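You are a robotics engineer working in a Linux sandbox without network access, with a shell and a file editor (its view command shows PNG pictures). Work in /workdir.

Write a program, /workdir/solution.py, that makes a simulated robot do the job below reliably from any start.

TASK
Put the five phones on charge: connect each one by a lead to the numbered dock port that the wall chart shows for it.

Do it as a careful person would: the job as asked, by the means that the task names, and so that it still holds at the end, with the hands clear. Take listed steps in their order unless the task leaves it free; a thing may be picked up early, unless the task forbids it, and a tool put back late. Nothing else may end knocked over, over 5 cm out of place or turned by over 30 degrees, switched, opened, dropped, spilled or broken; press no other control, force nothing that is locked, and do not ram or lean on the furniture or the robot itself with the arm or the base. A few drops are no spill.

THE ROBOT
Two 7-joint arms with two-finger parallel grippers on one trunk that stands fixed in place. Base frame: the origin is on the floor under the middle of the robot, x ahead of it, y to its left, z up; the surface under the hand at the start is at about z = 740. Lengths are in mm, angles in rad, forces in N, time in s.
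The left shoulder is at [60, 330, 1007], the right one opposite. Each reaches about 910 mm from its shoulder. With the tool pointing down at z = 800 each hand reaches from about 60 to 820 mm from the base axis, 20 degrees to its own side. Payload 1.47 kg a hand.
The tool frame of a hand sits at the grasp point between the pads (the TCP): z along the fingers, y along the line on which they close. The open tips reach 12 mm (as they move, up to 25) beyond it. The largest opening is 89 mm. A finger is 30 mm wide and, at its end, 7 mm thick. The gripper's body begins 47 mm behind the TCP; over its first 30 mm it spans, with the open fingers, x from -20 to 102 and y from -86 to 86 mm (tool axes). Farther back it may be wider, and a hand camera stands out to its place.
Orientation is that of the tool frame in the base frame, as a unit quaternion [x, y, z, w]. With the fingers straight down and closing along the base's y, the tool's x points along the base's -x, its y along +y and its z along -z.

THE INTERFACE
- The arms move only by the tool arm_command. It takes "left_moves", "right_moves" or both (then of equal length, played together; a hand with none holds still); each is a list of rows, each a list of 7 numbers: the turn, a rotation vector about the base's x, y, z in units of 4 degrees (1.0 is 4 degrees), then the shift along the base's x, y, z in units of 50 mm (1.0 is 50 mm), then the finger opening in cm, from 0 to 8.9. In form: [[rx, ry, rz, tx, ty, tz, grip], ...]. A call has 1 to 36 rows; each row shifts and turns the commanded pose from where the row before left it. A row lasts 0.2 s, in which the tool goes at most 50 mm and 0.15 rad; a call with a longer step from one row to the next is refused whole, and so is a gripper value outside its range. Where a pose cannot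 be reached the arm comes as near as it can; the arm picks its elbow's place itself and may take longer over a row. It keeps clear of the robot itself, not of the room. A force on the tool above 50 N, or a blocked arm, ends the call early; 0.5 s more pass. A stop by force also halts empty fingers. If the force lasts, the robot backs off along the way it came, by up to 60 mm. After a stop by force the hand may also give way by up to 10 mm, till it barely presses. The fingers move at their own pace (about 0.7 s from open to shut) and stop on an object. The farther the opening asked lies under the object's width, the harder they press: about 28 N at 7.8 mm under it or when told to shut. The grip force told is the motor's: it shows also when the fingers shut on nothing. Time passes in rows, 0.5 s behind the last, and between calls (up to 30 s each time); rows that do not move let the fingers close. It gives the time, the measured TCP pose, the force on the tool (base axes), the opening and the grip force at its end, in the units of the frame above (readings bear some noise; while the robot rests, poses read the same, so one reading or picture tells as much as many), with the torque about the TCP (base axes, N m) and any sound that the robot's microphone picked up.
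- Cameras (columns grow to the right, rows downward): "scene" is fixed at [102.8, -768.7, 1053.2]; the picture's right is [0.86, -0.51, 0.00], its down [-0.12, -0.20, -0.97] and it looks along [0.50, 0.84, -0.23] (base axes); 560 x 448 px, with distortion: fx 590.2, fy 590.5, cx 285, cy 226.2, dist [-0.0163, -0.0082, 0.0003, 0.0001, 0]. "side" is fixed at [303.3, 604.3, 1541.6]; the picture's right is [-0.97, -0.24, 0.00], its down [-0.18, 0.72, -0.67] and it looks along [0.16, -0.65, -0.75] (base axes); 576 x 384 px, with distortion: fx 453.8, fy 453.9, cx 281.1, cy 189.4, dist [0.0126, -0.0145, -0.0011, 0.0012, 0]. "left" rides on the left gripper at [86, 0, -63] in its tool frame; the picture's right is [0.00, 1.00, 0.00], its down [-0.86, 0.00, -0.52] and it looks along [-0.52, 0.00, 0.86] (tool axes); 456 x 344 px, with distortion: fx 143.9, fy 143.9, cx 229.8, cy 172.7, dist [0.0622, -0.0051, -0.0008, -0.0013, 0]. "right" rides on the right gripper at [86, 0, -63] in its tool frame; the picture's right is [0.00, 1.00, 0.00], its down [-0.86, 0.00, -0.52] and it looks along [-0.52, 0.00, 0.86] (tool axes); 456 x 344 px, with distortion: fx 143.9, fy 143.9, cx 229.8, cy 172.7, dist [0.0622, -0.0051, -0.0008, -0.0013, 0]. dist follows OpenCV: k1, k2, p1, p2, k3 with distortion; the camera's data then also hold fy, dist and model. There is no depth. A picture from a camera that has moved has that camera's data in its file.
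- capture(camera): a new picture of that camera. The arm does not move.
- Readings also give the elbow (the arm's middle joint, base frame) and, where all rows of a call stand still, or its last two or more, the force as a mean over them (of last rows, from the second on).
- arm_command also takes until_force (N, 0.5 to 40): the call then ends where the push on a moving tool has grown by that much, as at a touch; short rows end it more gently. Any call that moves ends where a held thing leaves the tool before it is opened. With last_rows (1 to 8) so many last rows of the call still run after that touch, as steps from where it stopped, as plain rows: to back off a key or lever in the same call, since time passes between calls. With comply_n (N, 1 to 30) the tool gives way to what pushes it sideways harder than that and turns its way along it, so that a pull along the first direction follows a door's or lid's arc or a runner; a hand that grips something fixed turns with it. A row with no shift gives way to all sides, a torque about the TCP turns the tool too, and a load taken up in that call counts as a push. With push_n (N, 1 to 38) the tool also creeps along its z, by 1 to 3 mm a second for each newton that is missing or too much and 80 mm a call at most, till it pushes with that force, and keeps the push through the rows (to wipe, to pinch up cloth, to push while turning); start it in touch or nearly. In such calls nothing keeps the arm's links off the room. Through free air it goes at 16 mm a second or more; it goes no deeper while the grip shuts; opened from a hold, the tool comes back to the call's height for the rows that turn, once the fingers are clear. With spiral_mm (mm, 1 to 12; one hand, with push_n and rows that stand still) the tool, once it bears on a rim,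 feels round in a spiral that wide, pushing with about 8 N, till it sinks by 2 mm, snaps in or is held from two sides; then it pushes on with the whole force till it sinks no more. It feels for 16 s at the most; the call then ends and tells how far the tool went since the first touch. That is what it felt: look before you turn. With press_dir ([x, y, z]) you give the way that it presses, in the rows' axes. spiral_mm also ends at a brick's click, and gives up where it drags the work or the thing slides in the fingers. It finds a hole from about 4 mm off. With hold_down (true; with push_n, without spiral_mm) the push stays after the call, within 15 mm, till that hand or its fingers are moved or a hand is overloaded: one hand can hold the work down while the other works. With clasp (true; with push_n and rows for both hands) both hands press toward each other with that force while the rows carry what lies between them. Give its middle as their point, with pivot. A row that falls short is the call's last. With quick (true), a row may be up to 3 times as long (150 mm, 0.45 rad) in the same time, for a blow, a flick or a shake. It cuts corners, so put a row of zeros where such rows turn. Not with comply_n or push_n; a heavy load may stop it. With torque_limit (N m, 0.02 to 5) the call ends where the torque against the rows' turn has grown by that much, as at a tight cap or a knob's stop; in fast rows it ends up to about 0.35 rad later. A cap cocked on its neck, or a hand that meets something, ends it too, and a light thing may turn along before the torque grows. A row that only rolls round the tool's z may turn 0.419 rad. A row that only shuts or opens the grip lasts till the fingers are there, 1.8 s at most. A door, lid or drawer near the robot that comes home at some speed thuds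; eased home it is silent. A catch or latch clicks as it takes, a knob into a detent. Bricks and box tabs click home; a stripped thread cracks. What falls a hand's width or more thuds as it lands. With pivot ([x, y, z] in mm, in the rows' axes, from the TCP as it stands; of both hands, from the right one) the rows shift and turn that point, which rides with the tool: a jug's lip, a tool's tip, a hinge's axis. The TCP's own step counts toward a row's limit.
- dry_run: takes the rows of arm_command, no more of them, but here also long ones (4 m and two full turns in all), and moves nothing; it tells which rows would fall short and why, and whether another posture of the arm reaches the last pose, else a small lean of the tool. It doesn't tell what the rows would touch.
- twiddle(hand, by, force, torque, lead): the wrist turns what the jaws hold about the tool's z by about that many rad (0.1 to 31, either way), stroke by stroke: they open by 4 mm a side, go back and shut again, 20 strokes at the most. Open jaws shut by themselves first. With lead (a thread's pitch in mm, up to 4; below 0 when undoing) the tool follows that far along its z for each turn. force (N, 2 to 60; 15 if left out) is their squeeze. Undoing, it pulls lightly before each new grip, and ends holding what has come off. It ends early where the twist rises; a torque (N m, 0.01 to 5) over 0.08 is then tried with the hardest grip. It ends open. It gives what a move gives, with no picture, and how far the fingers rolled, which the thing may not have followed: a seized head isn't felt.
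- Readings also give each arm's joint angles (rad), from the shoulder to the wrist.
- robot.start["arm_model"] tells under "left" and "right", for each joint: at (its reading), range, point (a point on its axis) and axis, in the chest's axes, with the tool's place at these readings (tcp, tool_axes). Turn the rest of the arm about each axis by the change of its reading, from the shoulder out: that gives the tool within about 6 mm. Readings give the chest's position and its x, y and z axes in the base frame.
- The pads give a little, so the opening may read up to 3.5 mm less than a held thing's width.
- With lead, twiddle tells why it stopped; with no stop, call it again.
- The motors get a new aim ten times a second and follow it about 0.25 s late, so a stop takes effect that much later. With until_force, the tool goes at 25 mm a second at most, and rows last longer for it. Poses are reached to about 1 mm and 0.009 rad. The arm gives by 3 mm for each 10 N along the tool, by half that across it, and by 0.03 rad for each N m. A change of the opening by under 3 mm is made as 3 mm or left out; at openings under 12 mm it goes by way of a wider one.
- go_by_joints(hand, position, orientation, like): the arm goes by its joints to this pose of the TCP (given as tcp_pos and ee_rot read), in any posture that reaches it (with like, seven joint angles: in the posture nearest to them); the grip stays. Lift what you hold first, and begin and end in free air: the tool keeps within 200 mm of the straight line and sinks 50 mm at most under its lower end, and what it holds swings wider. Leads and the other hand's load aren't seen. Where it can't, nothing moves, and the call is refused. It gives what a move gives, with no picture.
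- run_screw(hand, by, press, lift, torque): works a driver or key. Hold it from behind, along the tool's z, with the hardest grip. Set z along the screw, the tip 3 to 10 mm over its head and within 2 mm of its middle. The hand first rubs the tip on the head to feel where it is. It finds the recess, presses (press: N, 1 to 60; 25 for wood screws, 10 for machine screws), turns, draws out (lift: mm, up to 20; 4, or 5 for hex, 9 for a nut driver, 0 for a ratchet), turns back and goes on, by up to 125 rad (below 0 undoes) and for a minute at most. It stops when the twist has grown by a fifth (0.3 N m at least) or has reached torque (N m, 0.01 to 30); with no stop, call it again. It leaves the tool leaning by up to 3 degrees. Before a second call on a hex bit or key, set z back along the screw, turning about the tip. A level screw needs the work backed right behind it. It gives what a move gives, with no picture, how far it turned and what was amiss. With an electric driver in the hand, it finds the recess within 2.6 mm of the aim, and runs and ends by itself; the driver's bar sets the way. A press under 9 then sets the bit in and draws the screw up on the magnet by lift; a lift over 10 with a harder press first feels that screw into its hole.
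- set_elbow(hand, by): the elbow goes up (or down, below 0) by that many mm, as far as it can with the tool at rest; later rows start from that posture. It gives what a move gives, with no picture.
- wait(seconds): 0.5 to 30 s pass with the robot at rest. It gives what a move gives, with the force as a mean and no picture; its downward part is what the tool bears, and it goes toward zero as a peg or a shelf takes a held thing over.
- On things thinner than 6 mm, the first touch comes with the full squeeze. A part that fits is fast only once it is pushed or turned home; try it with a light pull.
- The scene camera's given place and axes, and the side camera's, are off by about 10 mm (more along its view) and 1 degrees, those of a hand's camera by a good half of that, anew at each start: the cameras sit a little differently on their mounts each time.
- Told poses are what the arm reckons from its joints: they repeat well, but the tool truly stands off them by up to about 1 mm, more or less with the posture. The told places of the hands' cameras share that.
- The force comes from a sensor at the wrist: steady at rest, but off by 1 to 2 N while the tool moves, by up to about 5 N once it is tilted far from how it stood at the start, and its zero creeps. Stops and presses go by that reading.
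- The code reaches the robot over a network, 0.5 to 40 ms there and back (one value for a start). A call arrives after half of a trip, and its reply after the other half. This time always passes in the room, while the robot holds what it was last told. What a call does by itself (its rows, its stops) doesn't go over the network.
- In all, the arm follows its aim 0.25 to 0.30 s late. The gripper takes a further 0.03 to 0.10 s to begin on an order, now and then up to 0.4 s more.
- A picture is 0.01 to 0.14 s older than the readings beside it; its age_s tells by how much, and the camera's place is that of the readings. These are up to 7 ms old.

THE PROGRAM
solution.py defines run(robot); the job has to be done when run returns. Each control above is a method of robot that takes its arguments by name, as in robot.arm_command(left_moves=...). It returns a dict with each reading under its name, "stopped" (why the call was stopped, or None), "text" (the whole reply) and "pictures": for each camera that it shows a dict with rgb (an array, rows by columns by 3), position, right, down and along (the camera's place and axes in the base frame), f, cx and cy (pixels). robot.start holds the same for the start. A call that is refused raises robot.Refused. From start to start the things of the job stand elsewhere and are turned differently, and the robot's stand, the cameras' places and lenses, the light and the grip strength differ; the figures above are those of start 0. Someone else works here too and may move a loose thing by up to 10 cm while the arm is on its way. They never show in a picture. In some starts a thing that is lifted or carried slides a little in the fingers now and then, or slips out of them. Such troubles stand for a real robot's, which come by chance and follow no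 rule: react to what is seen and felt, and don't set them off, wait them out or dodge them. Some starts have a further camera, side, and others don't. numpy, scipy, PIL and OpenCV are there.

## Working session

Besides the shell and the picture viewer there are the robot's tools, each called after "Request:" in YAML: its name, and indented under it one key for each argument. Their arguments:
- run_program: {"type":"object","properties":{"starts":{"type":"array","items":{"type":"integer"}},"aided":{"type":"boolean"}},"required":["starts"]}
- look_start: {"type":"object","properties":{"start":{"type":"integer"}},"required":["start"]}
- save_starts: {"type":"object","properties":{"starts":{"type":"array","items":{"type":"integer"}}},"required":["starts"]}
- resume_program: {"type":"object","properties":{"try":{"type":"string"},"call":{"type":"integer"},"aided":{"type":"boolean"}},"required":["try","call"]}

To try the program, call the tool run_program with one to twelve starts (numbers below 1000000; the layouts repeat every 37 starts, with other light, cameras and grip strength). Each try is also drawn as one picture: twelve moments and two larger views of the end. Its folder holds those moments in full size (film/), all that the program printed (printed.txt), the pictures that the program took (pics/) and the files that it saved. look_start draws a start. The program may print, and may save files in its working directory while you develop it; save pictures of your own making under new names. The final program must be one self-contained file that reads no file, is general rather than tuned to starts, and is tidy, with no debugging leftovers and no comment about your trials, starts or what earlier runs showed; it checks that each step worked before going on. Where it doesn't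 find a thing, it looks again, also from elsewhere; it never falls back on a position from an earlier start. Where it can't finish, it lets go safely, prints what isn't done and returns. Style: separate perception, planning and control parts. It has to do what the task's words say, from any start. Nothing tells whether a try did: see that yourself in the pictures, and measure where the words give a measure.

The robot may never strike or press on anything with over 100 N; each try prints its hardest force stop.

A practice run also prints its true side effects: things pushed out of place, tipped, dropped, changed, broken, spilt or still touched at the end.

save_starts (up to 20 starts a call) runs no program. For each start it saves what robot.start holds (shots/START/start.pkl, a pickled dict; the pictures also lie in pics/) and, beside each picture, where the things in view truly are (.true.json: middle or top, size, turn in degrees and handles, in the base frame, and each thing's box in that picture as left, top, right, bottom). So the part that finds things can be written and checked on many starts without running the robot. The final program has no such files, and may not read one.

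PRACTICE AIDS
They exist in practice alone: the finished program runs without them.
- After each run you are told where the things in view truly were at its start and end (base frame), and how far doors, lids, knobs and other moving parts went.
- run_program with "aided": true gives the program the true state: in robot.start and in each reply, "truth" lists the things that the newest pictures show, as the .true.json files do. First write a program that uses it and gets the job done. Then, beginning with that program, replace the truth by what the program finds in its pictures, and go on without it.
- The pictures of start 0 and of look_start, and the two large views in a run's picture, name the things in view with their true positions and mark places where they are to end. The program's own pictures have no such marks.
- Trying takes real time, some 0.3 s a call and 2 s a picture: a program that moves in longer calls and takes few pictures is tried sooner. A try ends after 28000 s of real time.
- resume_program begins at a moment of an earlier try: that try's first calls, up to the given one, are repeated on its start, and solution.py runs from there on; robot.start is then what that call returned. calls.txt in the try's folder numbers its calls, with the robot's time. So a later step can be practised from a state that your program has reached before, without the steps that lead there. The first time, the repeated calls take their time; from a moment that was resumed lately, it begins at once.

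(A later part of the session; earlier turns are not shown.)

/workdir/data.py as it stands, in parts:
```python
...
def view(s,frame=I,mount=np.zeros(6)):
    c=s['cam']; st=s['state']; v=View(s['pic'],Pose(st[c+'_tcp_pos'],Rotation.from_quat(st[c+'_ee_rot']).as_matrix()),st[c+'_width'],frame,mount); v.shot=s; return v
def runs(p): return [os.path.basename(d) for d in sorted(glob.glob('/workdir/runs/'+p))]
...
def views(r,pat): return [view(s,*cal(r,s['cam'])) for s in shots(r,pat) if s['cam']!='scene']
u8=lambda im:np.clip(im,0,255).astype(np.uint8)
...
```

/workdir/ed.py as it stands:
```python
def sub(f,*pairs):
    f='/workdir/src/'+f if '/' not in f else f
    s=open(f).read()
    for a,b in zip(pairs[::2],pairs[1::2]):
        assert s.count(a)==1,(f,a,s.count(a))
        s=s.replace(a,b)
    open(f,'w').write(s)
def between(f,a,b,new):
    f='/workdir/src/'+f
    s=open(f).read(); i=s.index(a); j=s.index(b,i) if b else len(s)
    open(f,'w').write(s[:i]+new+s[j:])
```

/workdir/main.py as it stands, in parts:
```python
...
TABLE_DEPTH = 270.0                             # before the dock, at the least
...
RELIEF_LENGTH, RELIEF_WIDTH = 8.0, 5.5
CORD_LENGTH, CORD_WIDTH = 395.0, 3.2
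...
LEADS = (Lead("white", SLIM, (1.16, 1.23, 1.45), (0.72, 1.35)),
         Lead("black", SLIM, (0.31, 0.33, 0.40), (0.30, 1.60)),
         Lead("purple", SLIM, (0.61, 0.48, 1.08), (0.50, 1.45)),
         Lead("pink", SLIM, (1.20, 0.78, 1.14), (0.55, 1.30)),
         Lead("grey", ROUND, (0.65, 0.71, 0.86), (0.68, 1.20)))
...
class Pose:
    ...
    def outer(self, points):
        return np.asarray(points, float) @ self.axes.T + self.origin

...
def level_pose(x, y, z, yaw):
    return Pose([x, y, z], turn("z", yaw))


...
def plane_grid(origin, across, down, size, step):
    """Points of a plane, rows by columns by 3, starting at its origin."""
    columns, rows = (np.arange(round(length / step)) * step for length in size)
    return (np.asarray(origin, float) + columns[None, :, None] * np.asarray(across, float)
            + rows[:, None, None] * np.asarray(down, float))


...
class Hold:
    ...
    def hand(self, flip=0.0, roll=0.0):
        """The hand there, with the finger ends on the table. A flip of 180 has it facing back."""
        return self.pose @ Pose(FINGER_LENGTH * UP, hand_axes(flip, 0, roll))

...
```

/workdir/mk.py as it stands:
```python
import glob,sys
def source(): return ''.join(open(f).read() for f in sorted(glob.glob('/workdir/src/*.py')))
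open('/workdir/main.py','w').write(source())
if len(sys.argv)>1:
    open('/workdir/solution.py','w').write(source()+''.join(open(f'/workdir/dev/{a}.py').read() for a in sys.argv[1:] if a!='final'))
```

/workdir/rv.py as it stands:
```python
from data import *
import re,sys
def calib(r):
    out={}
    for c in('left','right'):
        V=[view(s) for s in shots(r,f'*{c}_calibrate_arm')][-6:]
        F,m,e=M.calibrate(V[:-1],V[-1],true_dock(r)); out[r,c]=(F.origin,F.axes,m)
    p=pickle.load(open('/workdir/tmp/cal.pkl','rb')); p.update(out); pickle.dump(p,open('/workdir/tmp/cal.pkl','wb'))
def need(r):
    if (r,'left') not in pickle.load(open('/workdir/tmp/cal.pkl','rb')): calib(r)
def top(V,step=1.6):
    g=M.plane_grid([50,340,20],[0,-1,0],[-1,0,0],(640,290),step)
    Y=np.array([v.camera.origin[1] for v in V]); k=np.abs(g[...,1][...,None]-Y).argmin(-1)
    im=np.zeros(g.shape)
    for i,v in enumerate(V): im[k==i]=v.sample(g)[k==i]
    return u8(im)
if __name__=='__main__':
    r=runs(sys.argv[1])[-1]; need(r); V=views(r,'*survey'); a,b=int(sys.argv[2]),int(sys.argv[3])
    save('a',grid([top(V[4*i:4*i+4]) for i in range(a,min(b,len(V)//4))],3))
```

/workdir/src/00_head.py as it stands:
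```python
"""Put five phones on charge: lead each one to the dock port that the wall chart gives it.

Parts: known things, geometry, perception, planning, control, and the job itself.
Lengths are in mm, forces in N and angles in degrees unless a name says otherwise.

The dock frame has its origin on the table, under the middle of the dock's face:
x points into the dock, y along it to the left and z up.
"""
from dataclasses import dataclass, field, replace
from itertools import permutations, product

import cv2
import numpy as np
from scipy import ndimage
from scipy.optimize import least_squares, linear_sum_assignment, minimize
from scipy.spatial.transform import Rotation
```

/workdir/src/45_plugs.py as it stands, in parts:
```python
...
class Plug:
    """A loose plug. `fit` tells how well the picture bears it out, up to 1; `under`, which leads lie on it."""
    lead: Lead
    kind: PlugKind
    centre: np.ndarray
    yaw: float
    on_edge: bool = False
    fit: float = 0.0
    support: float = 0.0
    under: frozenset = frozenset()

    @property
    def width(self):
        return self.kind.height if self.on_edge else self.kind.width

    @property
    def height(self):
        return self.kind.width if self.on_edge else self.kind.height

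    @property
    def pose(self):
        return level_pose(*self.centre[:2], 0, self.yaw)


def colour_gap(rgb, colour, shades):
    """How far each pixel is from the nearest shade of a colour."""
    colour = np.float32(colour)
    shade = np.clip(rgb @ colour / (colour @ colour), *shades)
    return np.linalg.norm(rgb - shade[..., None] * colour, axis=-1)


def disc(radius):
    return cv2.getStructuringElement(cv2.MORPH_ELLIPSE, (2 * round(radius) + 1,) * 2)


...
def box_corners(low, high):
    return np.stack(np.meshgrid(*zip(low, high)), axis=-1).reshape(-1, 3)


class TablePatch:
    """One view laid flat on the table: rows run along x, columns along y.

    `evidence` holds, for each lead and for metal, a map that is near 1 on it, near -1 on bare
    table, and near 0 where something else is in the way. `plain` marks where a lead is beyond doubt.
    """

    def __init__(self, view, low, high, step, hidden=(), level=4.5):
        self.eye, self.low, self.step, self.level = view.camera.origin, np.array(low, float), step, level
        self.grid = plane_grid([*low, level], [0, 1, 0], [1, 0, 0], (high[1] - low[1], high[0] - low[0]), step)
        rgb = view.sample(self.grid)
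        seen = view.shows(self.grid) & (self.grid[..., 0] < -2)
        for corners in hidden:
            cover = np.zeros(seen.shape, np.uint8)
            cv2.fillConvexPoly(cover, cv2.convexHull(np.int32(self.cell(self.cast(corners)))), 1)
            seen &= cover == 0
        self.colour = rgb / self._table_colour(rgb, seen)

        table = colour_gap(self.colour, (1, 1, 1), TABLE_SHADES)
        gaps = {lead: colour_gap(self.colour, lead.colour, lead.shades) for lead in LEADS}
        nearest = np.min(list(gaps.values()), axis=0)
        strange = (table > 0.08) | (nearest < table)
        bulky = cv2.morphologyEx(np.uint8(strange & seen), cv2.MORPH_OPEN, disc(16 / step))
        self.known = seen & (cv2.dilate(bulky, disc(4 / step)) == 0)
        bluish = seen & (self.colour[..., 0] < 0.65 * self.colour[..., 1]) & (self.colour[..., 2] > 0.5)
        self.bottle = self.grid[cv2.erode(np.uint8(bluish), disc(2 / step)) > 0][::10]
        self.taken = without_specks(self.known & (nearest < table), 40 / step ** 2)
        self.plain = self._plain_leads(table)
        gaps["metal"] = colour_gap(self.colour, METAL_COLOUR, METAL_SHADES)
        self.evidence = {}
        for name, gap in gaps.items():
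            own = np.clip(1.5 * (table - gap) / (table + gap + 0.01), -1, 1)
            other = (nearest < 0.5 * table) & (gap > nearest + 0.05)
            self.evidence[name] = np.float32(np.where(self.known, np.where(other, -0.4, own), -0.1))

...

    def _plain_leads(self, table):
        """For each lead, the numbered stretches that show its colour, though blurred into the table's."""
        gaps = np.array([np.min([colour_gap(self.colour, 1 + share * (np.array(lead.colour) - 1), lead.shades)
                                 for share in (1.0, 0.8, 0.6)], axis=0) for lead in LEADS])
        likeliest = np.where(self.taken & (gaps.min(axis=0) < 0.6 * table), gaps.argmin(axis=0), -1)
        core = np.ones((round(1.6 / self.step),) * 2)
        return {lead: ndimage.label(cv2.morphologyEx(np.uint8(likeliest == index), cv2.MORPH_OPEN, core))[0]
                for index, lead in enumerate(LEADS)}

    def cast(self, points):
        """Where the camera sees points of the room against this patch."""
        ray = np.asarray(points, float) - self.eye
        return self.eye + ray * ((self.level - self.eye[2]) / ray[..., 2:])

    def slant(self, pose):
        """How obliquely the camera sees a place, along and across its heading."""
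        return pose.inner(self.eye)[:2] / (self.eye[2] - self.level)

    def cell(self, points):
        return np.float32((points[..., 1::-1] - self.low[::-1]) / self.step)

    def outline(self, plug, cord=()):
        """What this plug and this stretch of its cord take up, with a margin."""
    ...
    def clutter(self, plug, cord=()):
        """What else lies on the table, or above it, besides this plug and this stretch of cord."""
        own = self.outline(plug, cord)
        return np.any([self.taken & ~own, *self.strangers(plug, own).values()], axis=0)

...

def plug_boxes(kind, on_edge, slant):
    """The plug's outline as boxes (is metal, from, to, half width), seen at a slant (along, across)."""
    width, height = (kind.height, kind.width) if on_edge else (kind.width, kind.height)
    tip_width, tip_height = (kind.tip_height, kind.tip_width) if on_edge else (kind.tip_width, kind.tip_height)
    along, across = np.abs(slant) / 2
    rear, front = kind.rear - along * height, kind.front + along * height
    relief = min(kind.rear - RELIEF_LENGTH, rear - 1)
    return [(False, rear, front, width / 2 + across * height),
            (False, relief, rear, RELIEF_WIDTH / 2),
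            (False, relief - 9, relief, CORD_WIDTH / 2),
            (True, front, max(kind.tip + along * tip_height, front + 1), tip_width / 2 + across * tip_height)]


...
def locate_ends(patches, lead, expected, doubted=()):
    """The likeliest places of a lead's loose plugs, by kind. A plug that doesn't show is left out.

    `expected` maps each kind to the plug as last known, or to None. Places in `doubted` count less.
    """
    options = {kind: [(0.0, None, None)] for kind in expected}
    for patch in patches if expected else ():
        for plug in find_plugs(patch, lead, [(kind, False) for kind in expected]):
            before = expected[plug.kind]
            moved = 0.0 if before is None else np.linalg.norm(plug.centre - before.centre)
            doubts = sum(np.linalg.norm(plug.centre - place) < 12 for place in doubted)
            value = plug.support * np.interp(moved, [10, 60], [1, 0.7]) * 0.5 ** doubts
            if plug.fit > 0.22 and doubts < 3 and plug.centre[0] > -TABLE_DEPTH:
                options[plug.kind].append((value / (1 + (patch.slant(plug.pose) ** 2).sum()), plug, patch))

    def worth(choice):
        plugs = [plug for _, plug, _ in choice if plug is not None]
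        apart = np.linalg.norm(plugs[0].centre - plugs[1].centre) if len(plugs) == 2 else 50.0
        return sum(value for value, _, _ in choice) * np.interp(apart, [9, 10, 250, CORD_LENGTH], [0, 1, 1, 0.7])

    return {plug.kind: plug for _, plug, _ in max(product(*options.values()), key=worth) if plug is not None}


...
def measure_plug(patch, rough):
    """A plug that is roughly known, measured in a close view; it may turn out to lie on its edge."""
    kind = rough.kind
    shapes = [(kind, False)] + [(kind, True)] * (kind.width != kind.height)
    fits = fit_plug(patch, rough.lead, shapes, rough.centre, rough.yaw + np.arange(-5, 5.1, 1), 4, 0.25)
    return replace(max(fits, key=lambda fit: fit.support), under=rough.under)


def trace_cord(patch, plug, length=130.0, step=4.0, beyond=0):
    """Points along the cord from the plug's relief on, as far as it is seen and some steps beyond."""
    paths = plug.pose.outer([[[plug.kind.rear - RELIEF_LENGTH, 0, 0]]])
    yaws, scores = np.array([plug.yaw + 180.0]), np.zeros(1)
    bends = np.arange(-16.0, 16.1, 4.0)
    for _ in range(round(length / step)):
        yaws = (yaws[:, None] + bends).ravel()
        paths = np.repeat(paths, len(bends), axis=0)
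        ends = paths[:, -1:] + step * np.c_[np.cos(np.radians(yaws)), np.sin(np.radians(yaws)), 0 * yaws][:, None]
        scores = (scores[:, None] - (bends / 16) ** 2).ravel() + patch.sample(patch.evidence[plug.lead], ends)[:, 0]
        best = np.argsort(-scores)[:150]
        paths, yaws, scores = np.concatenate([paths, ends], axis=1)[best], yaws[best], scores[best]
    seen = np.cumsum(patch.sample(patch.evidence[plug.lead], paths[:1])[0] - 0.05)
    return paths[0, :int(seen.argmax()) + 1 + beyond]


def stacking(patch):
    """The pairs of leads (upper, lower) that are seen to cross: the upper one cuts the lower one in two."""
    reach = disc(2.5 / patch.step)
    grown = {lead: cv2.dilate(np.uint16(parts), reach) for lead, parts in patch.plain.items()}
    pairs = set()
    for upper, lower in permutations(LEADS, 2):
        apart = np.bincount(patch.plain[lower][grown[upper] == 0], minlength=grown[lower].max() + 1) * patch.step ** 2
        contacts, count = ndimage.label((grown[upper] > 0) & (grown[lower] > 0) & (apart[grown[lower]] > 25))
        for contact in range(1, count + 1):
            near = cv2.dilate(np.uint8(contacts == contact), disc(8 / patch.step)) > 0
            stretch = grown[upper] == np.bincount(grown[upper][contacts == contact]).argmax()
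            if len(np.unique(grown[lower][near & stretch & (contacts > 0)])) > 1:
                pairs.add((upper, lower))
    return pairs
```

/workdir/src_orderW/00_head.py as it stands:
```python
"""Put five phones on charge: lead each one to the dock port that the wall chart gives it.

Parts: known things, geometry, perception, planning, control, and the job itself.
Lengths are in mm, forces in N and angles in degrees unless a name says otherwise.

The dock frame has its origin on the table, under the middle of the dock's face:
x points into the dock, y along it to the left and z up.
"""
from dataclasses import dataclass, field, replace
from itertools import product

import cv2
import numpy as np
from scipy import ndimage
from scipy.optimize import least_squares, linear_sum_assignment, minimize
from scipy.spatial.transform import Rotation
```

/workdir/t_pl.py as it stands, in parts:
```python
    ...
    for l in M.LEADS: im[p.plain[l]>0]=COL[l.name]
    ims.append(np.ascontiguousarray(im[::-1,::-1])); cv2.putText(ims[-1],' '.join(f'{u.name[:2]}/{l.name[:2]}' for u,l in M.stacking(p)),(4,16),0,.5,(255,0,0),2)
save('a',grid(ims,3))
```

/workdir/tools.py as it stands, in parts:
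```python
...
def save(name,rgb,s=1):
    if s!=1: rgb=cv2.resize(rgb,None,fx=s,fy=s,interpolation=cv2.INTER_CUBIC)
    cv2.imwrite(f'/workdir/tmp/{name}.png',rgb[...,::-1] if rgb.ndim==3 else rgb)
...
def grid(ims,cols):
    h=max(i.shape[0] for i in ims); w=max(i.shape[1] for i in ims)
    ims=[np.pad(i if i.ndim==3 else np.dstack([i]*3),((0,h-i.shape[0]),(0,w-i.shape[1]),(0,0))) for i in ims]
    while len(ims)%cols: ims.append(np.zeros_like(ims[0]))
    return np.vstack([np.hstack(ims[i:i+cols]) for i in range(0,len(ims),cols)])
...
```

View /workdir/tmp/a.png

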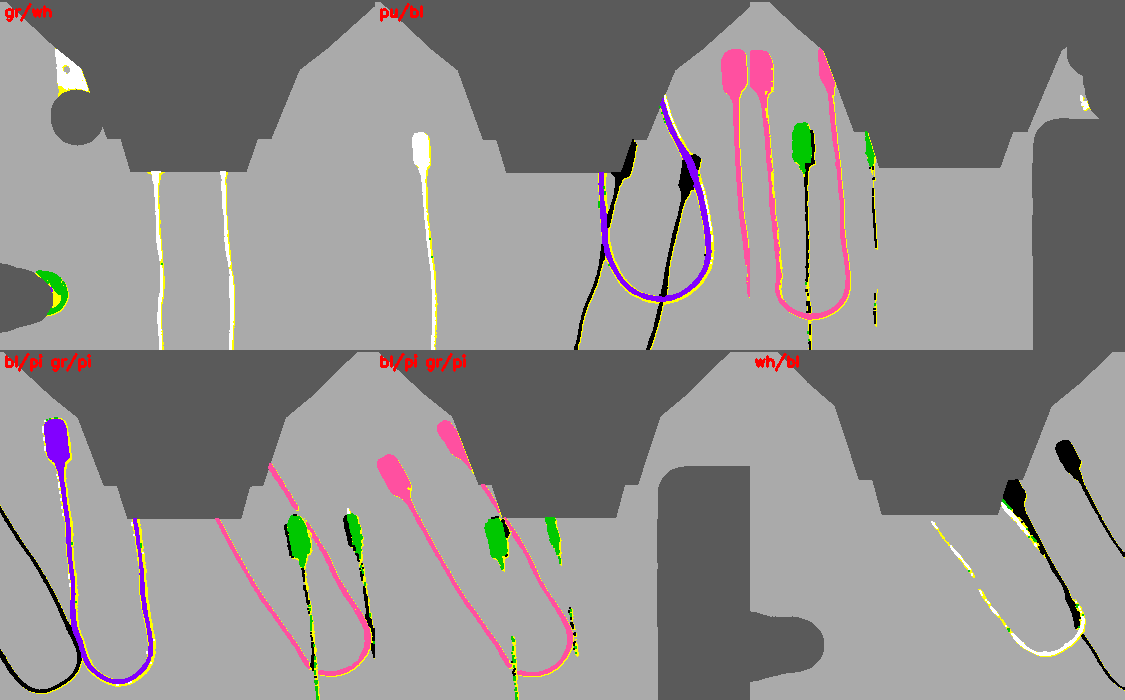

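```bash
cd /workdir && cp -r src src_pre_stack && cat > e1.py <<'EOF'
from ed import *
sub('00_head.py','import permutations, product','import combinations, product')
sub('45_plugs.py',
'''    """A loose plug. `fit` tells how well the picture bears it out, up to 1; `under`, which leads lie on it."""''',
'''    """A loose plug. `fit` tells how well the picture bears it out, up to 1; `cord` holds points behind it."""''',
'''    under: frozenset = frozenset()
''','''    cord: np.ndarray = None
''',
'''        return level_pose(*self.centre[:2], 0, self.yaw)

''','''        return level_pose(*self.centre[:2], 0, self.yaw)

    @property
    def line(self):
        """Points along the plug and on along its cord."""
        return np.r_[self.pose.outer([[self.kind.front, 0, 0]]), self.cord]

    def y_at(self, x):
        """Where the plug, or its cord on its way back from the dock, passes this x."""
        xs, ys, _ = self.line.T
        return np.interp(-x, np.maximum.accumulate(-xs), ys)

''',
'''class TablePatch:
    """One view laid flat on the table: rows run along x, columns along y.

    `evidence` holds, for each lead and for metal, a map that is near 1 on it, near -1 on bare
    table, and near 0 where something else is in the way. `plain` marks where a lead is beyond doubt.
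    """

    def __init__(self, view, low, high, step, hidden=(), level=4.5):
        self.eye, self.low, self.step, self.level = view.camera.origin, np.array(low, float), step, level
        self.grid = plane_grid([*low, level], [0, 1, 0], [1, 0, 0], (high[1] - low[1], high[0] - low[0]), step)
''','''class TableMap:
    """Images of a part of the table: rows run along x, columns along y."""

    def __init__(self, low, high, step, level):
        self.low, self.high, self.step, self.level = np.array(low, float), np.array(high, float), step, level
        self.grid = plane_grid([*low, level], [0, 1, 0], [1, 0, 0], (self.high - self.low)[::-1], step)

    def cell(self, points):
        return np.float32((points[..., 1::-1] - self.low[::-1]) / self.step)

    def sample(self, image, points, outside=0.0):
        cells = self.cell(points)
        return cv2.remap(np.asarray(image, np.float32), cells[..., 0], cells[..., 1], cv2.INTER_LINEAR,
                         borderValue=outside)


class TablePatch(TableMap):
    """One view laid flat on the table.

    `colour` is relative to the bare table's. `evidence` holds, for each lead and for metal, a map
    that is near 1 on it, near -1 on bare table, and near 0 where something else is in the way.
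    """

    def __init__(self, view, low, high, step, hidden=(), level=4.5):
        super().__init__(low, high, step, level)
        self.eye = view.camera.origin
''',
'''        self.plain = self._plain_leads(table)
''','',
'''    return {plug.kind: plug for _, plug, _ in max(product(*options.values()), key=worth) if plug is not None}''',
'''    return {plug.kind: with_cord(patch, plug)
            for _, plug, patch in max(product(*options.values()), key=worth) if plug is not None}''',
'''plug.centre[0] > -TABLE_DEPTH:''','''-TABLE_DEPTH < plug.centre[0] < -16:''',
'''    return replace(max(fits, key=lambda fit: fit.support), under=rough.under)''',
'''    return with_cord(patch, max(fits, key=lambda fit: fit.support))''',
'''def trace_cord(patch, plug, length=130.0, step=4.0, beyond=0):
    """Points along the cord from the plug's relief on, as far as it is seen and some steps beyond."""''',
'''def with_cord(patch, plug, length=150.0, step=4.0):
    """The plug with points along its cord, from the relief on as far as it is seen."""''',
'''    return paths[0, :int(seen.argmax()) + 1 + beyond]''','''    return replace(plug, cord=paths[0, :int(seen.argmax()) + 1])''')
between('45_plugs.py','    def _plain_leads','    def cast(','')
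between('45_plugs.py','    def cell(self, points):\n        return np.float32((points[..., 1::-1] - self.low[::-1]) / self.step)\n\n    def outline','def plug_boxes','''    def clutter(self, plug):
        """What else lies on the table, or above it, besides this plug and the traced part of its cord."""
        own = np.zeros(self.taken.shape, np.uint8)
        cv2.polylines(own, [np.int32(self.cell(plug.cord).round())], False, 1, round(7.5 / self.step))
        for _, start, end, half in plug_boxes(plug.kind, plug.on_edge, self.slant(plug.pose)):
            corners = plug.pose.outer(box_corners([start - 2.5, -half - 2.5, 0], [end + 2.5, half + 2.5, 0]))
            cv2.fillConvexPoly(own, cv2.convexHull(np.int32(self.cell(corners).round())), 1)
        found = self.taken & (own == 0)
        for lead in set(LEADS) - {plug.lead}:
            alien = np.uint8((self.evidence[lead] > 0.6) & (self.evidence[plug.lead] < 0))
            parts, count = ndimage.label(cv2.morphologyEx(alien, cv2.MORPH_OPEN, disc(0.8 / self.step)))
            found |= (parts > 0) & (np.bincount(parts[own == 0], minlength=count + 1)[parts] > 40 / self.step ** 2)
        return found


class Mosaic(TableMap):
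    """Patches joined into one map, with each place taken from the patch that sees it most steeply."""

    def __init__(self, patches):
        super().__init__(np.min([patch.low for patch in patches], axis=0),
                         np.max([patch.high for patch in patches], axis=0), patches[0].step, 0.0)
        best = np.argmin([np.linalg.norm(self.grid - patch.eye, axis=-1) - 1000 * patch.sample(patch.known, self.grid)
                          for patch in patches], axis=0)
        self.colour = np.choose(best[..., None], [patch.sample(patch.colour, self.grid) for patch in patches])
        self.evidence = {lead: np.choose(best, [patch.sample(patch.evidence[lead], self.grid) for patch in patches])
                         for lead in LEADS}


''')
between('45_plugs.py','def stacking(',None,'''def evenly(line, step):
    """Points at even steps along a line through these points."""
    lengths = np.r_[0, np.cumsum(np.linalg.norm(np.diff(line, axis=0), axis=1))]
    return np.transpose([np.interp(np.arange(0, lengths[-1], step), lengths, column) for column in line.T])


def lies_on(mosaic, one, other):
    """Above 0 if one plug's half of its lead crosses over the other's, below 0 if under it, else 0.

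    Where two cords cross, the upper one keeps its colour.
    """
    lines = [evenly(plug.line, 0.5) for plug in (one, other)]
    meeting = np.linalg.norm(lines[0][:, None] - lines[1], axis=-1) < 1.5
    if not meeting.any():
        return 0.0
    colours = [mosaic.sample(mosaic.colour, line[None])[0] for line in lines]
    usual = [np.median(colour, axis=0) for colour in colours]
    contrast = (usual[0] - usual[1]) / np.sum((usual[0] - usual[1]) ** 2)
    parts, count = ndimage.label(meeting)
    verdict = 0.0
    for rows, columns in ndimage.find_objects(parts):
        verdict += ((colours[0][rows] - usual[1]) @ contrast).min() - ((usual[0] - colours[1][columns]) @ contrast).min()
    return verdict


def leads_above(patches, plugs):
    """For each lead, the leads that lie on top of it."""
    mosaic = Mosaic(patches)
    plugs = [with_cord(mosaic, plug, CORD_LENGTH / 2) for plug in plugs]
    above = {lead: set() for lead in LEADS}
    for first, second in combinations(LEADS, 2):
        verdict = sum(lies_on(mosaic, one, other) for one, other in product(plugs, plugs)
                      if one.lead is first and other.lead is second)
        if abs(verdict) > 0.3:
            above[second if verdict > 0 else first].add(first if verdict > 0 else second)
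    return above
''')
EOF
python e1.py; python mk.py; cat > t_under.py <<'EOF'
from rv import *
import time
ims=[]; COL=dict(white=(255,170,0),black=(0,255,255),purple=(255,255,0),pink=(0,0,255),grey=(0,200,0))
for r in [x for a in sys.argv[1:] for x in runs(a)]:
    need(r); V=views(r,'*survey')[:8]
    P=[M.TablePatch(v,(-280,v.hand.origin[1]-150),(0,v.hand.origin[1]+150),.8) for v in V]
    plugs=[p for l in M.LEADS for p in M.locate_ends(P[:4],l,{M.WIDE:None,l.phone_plug:None}).values()]
    t=time.time(); A=M.leads_above(P,plugs); t=time.time()-t
    mo=M.Mosaic(P); pl=[M.with_cord(mo,p,197) for p in plugs]
    pickle.dump((plugs,A),open(f'tmp/lay_{r}.pkl','wb'))
    nm=lambda p:p.lead.name[:2]+p.kind.name[0].upper()
    out=' '.join(f'{u.name[:2]}/{l.name[:2]}' for l in A for u in A[l]); n=int(r.split('start')[1])%37
    print(n,out,round(t,1),'|',*[f'{nm(a)}:{nm(b)} {M.lies_on(mo,a,b):.1f}' for a,b in M.combinations(pl,2) if a.lead is not b.lead and M.lies_on(mo,a,b)])
    im=np.ascontiguousarray(u8(mo.colour*150))
    for p in pl: cv2.polylines(im,[np.int32(mo.cell(p.line)*8)],False,COL[p.lead.name],1,cv2.LINE_AA,3)
    im=cv2.resize(np.ascontiguousarray(im[::-1,::-1][:,60:]),None,fx=.76,fy=.76,interpolation=cv2.INTER_AREA); cv2.putText(im,f'{n} {out}',(4,16),0,.5,(255,0,0),2); ims.append(im)
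save('a',grid(ims,2))
EOF
python t_under.py '019*'
```

```text
26 pu/bl pi/gr 0.6 | blW:puW -0.7 blS:puW -1.2 blS:puS -1.0 piW:grW 1.6
27  0.5 |
31  0.6 |
34  0.5 |
6  0.5 |
10 wh/bl pu/pi 0.5 | whW:blW 1.1 whW:blS -1.1 whS:blS 0.8 puW:piW 1.4 puS:piW 1.7
14  0.5 |
20 pu/bl 0.5 | blW:puW -0.6 blS:puW -0.9
21 bl/wh 0.5 | whS:blW -1.0 puW:piW 0.7 puS:piW -0.7
22 pu/bl 0.5 | blW:puW -0.7 blS:puW -0.7 blS:puS 0.2
```

View /workdir/tmp/a.png

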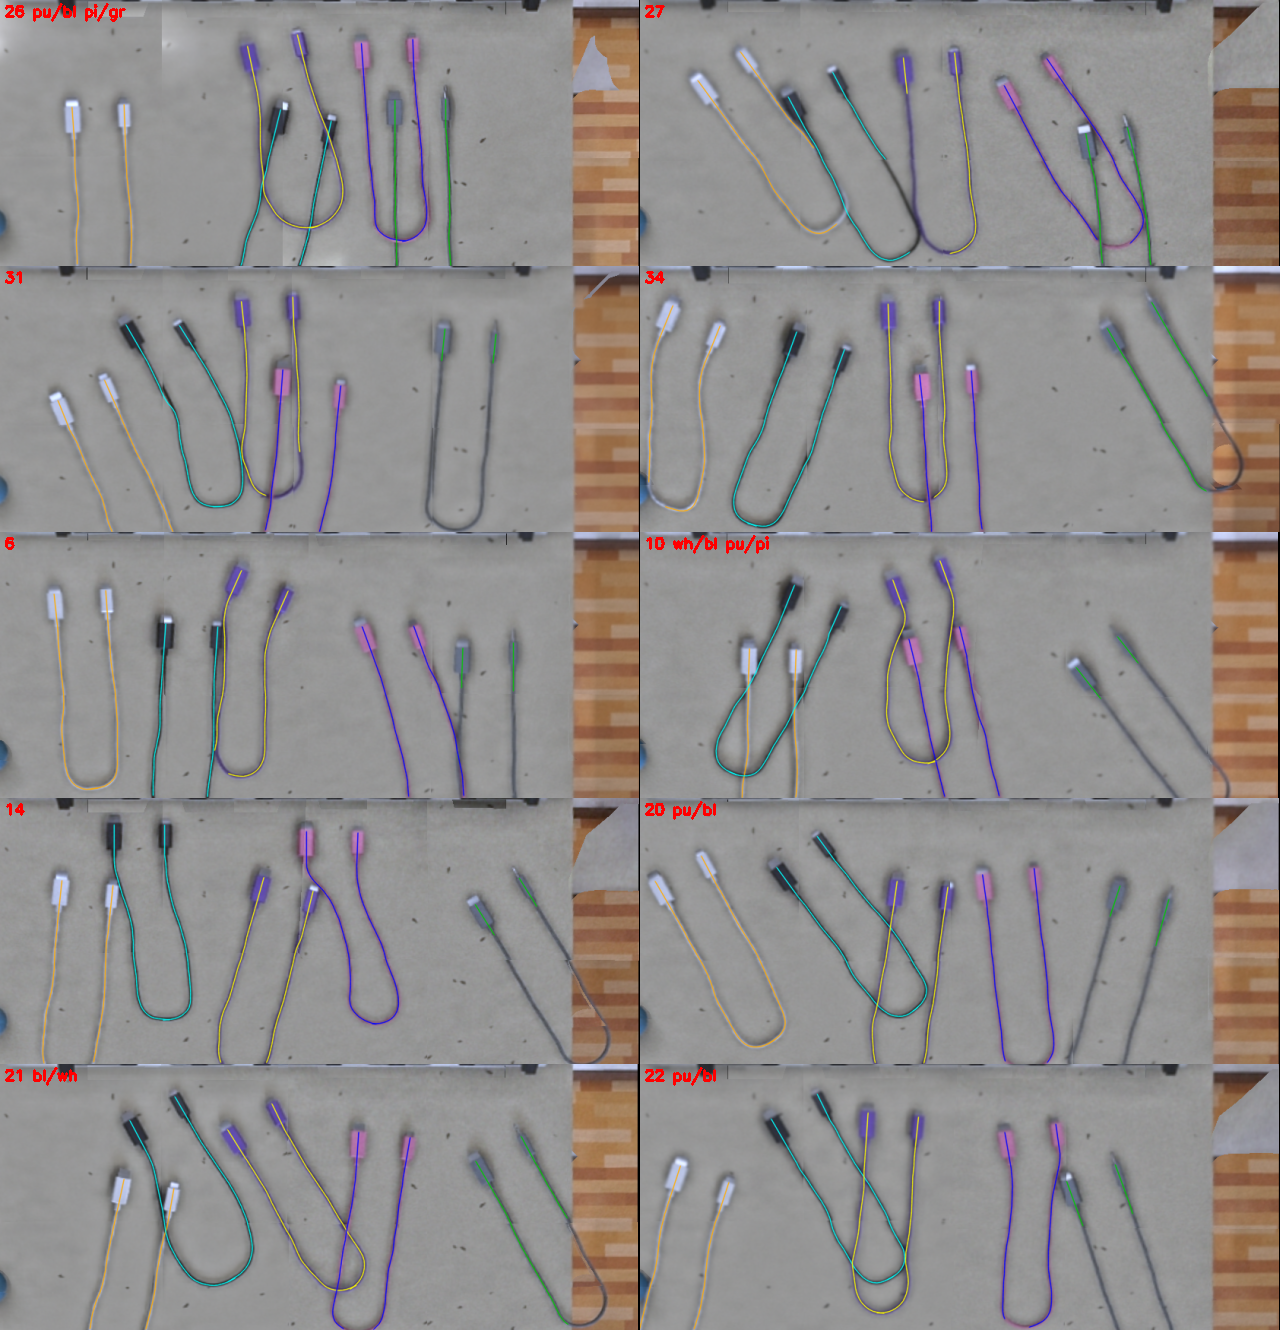

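```bash
cd /workdir && cat > e1.py <<'EOF'
from ed import *
between('45_plugs.py','def with_cord(','def evenly(','''def cord_likeness(colour, lead):
    """From -1 to 1: how much a colour, relative to the table's, is that of a lead's cord blurred into it."""
    full = np.array(lead.colour) - 1
    share = (colour - 1) @ full / (full @ full)
    off = np.linalg.norm(colour - 1 - share[..., None] * full, axis=-1) / np.linalg.norm(full)
    return np.clip(5 * (share - 1.2 * off) - 0.6, -1, 1)


def with_cord(table, plug, length=150.0, step=4.0):
    """The plug with points along its cord, from the relief on as far as it is seen on a map of the table."""
    likeness = np.float32(np.where(table.known, cord_likeness(table.colour, plug.lead), -0.1))
    likeness = cv2.GaussianBlur(likeness, (0, 0), 0.7 / table.step)
    paths = plug.pose.outer([[[plug.kind.rear - RELIEF_LENGTH, 0, 0]]])
    yaws, scores = np.array([plug.yaw + 180.0]), np.zeros(1)
    bends = np.arange(-18.0, 18.1, 4.5)
    for _ in range(round(length / step)):
        yaws = (yaws[:, None] + bends).ravel()
        paths = np.repeat(paths, len(bends), axis=0)
        ends = paths[:, -1:] + step * np.c_[np.cos(np.radians(yaws)), np.sin(np.radians(yaws)), 0 * yaws][:, None]
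        scores = (scores[:, None] - (bends / 22) ** 2).ravel() + table.sample(likeness, ends)[:, 0]
        order = np.argsort(-scores)
        _, distinct = np.unique(np.c_[ends[:, 0, :2], yaws / 6][order].round(), axis=0, return_index=True)
        best = order[np.sort(distinct)[:150]]
        paths, yaws, scores = np.concatenate([paths, ends], axis=1)[best], yaws[best], scores[best]
    seen = np.cumsum(table.sample(likeness, paths[:1])[0] - 0.05)
    return replace(plug, cord=paths[0, :int(seen.argmax()) + 1])


''')
sub('45_plugs.py','''        self.evidence = {lead: np.choose(best, [patch.sample(patch.evidence[lead], self.grid) for patch in patches])
                         for lead in LEADS}
''','''        self.known = np.choose(best, [patch.sample(patch.known, self.grid) for patch in patches]) > 0.5
''','CORD_LENGTH / 2)','0.55 * CORD_LENGTH)')
EOF
python e1.py; python mk.py; sed -i 's/,p,197)/,p,217)/' t_under.py; python t_under.py '019*'
```

```text
26 pu/bl 1.0 | blW:puW -0.6 blS:puW -1.3 blS:puS -2.2
27 pu/bl 1.0 | blS:puW -0.6 blS:puS -1.0
31  1.0 |
34  1.0 |
6 pu/bl 0.9 | blS:puW -3.6 blS:puS -3.4
10 wh/bl 1.0 | whW:blW 1.0 whS:blS 0.7
14  0.9 |
20 pu/bl 0.9 | blW:puW -0.5 blS:puW -0.8 blS:puS -1.0
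21 bl/wh 1.0 | whS:blW -1.0
22 pu/bl 0.9 | blW:puW -0.7 blW:puS -0.9 blS:puW -1.4 blS:puS -0.6
```

View /workdir/tmp/a.png

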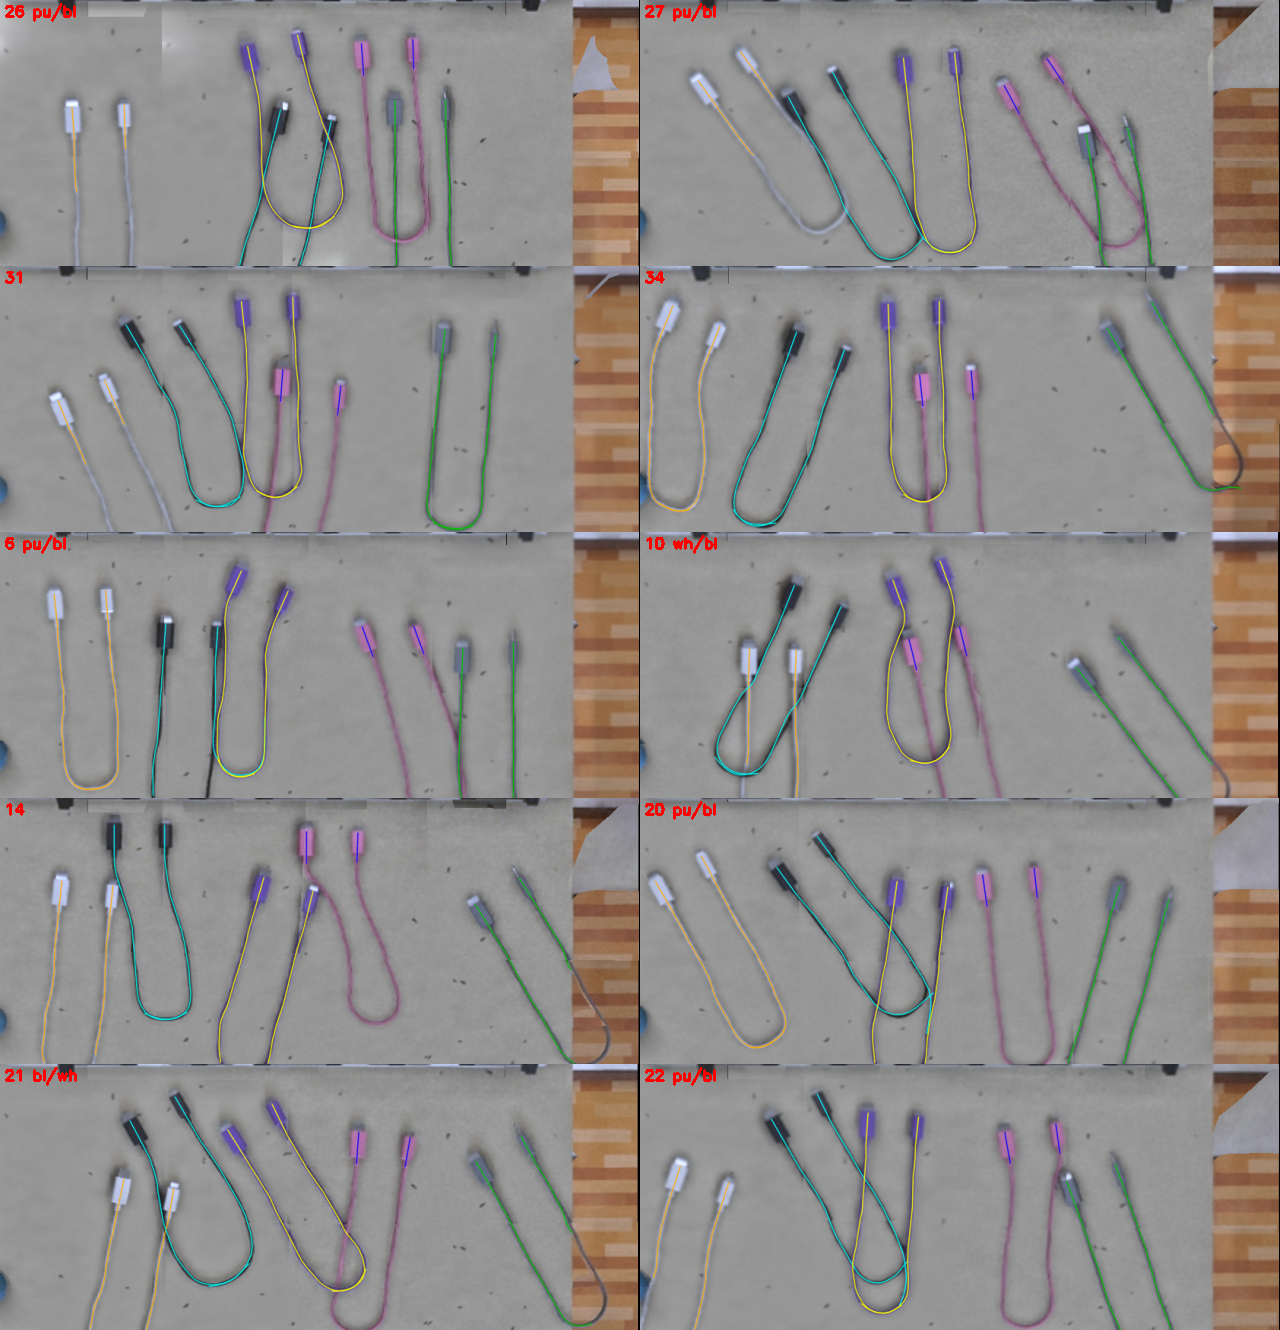

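```bash
cd /workdir && ls && wc -l src/*.py && cat src/00*.py src/1*.py
```

```text
__pycache__
cam.py
data.py
dev
e1.py
ed.py
explib.py
fit1.py
lay.py
main.py
mk.py
pics
pr.sh
runs
rv.py
shots
sm.py
solution.py
src
src_orderW
src_pre_stack
start0
t_cal.py
t_chart.py
t_close.py
t_crop.py
t_ev.py
t_hold.py
t_joint.py
t_lay.py
t_pitch.py
t_pl.py
t_plan.py
t_plug.py
t_push.py
t_seq.py
t_tk.py
t_under.py
tmp
tools.py
   17 src/00_head.py
   62 src/10_things.py
  113 src/20_geometry.py
   81 src/30_view.py
  122 src/35_dock.py
  115 src/40_chart.py
  329 src/45_plugs.py
  293 src/50_plan.py
  218 src/60_control.py
  334 src/70_job.py
 1684 total
"""Put five phones on charge: lead each one to the dock port that the wall chart gives it.

Parts: known things, geometry, perception, planning, control, and the job itself.
Lengths are in mm, forces in N and angles in degrees unless a name says otherwise.

The dock frame has its origin on the table, under the middle of the dock's face:
x points into the dock, y along it to the left and z up.
"""
from dataclasses import dataclass, field, replace
from itertools import combinations, product

import cv2
import numpy as np
from scipy import ndimage
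from scipy.optimize import least_squares, linear_sum_assignment, minimize
from scipy.spatial.transform import Rotation


# ======================================================================================
# Known things: sizes and colours, but no places
# ======================================================================================

TABLE_HEIGHT = 740.0
BAYS = 5
PITCH = 104.0
PORT_Y = PITCH * (2 - np.arange(BAYS))          # ports and their labels, from left to right
PHONE_Y = PORT_Y + PITCH / 2                    # phone cradles, from left to right
LABEL_WIDTH, LABEL_HEIGHT, LABEL_Z = 66.6, 30.4, 19.0
PORT_Z, PHONE_FACE_X, PHONE_SOCKET_Z = 19.6, 2.0, 48.9
TABLE_DEPTH = 270.0                             # before the dock, at the least
WALL_DISTANCE = 250.0                           # roughly; it only sets the scale of the chart

FINGER_LENGTH = 25.0                            # beyond the TCP, when nearly shut
FINGER_WIDTH = 30.0
FINGER_THICKNESS = 7.0
KNUCKLE_THICKNESS = 11.5
FINGER_PROFILE = ((0, 16.9, 17, 40, 45, 55, 62, 67),      # height above the finger's end, and
                  (7, 7, 11.5, 11.5, 16, 23, 30, 45))     # how far out it reaches from its pad


@dataclass(frozen=True)
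class PlugKind:
    """A plug's sizes. Places along it count from its middle towards its tip."""
    name: str
    width: float
    height: float
    rear: float         # rear and front of the moulded body
    front: float
    tip: float
    tip_width: float
    tip_height: float
    grip: float         # where the TCP holds it
    travel: float       # how deep the tip goes into its socket


WIDE = PlugKind("wide", 16.0, 9.0, -13.0, 13.0, 22.0, 12.0, 4.5, -5.0, 8.0)
SLIM = PlugKind("slim", 12.0, 8.0, -11.0, 12.5, 19.0, 8.3, 2.6, -4.5, 6.5)
ROUND = PlugKind("round", 9.0, 9.0, -14.0, 9.0, 23.0, 3.5, 3.5, -8.0, 13.5)
RELIEF_LENGTH, RELIEF_WIDTH = 8.0, 5.5
CORD_LENGTH, CORD_WIDTH = 395.0, 3.2


@dataclass(frozen=True)
class Lead:
    """A lead: a wide plug at one end and `phone_plug` at the other."""
    name: str
    phone_plug: PlugKind
    colour: tuple       # red, green and blue of a lit face, as multiples of the table's
    shades: tuple       # how much darker and lighter it can look


LEADS = (Lead("white", SLIM, (1.16, 1.23, 1.45), (0.72, 1.35)),
         Lead("black", SLIM, (0.31, 0.33, 0.40), (0.30, 1.60)),
         Lead("purple", SLIM, (0.61, 0.48, 1.08), (0.50, 1.45)),
         Lead("pink", SLIM, (1.20, 0.78, 1.14), (0.55, 1.30)),
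         Lead("grey", ROUND, (0.65, 0.71, 0.86), (0.68, 1.20)))
METAL_COLOUR, METAL_SHADES = (0.72, 0.75, 0.87), (0.55, 2.2)
TABLE_SHADES = (0.55, 1.2)
```

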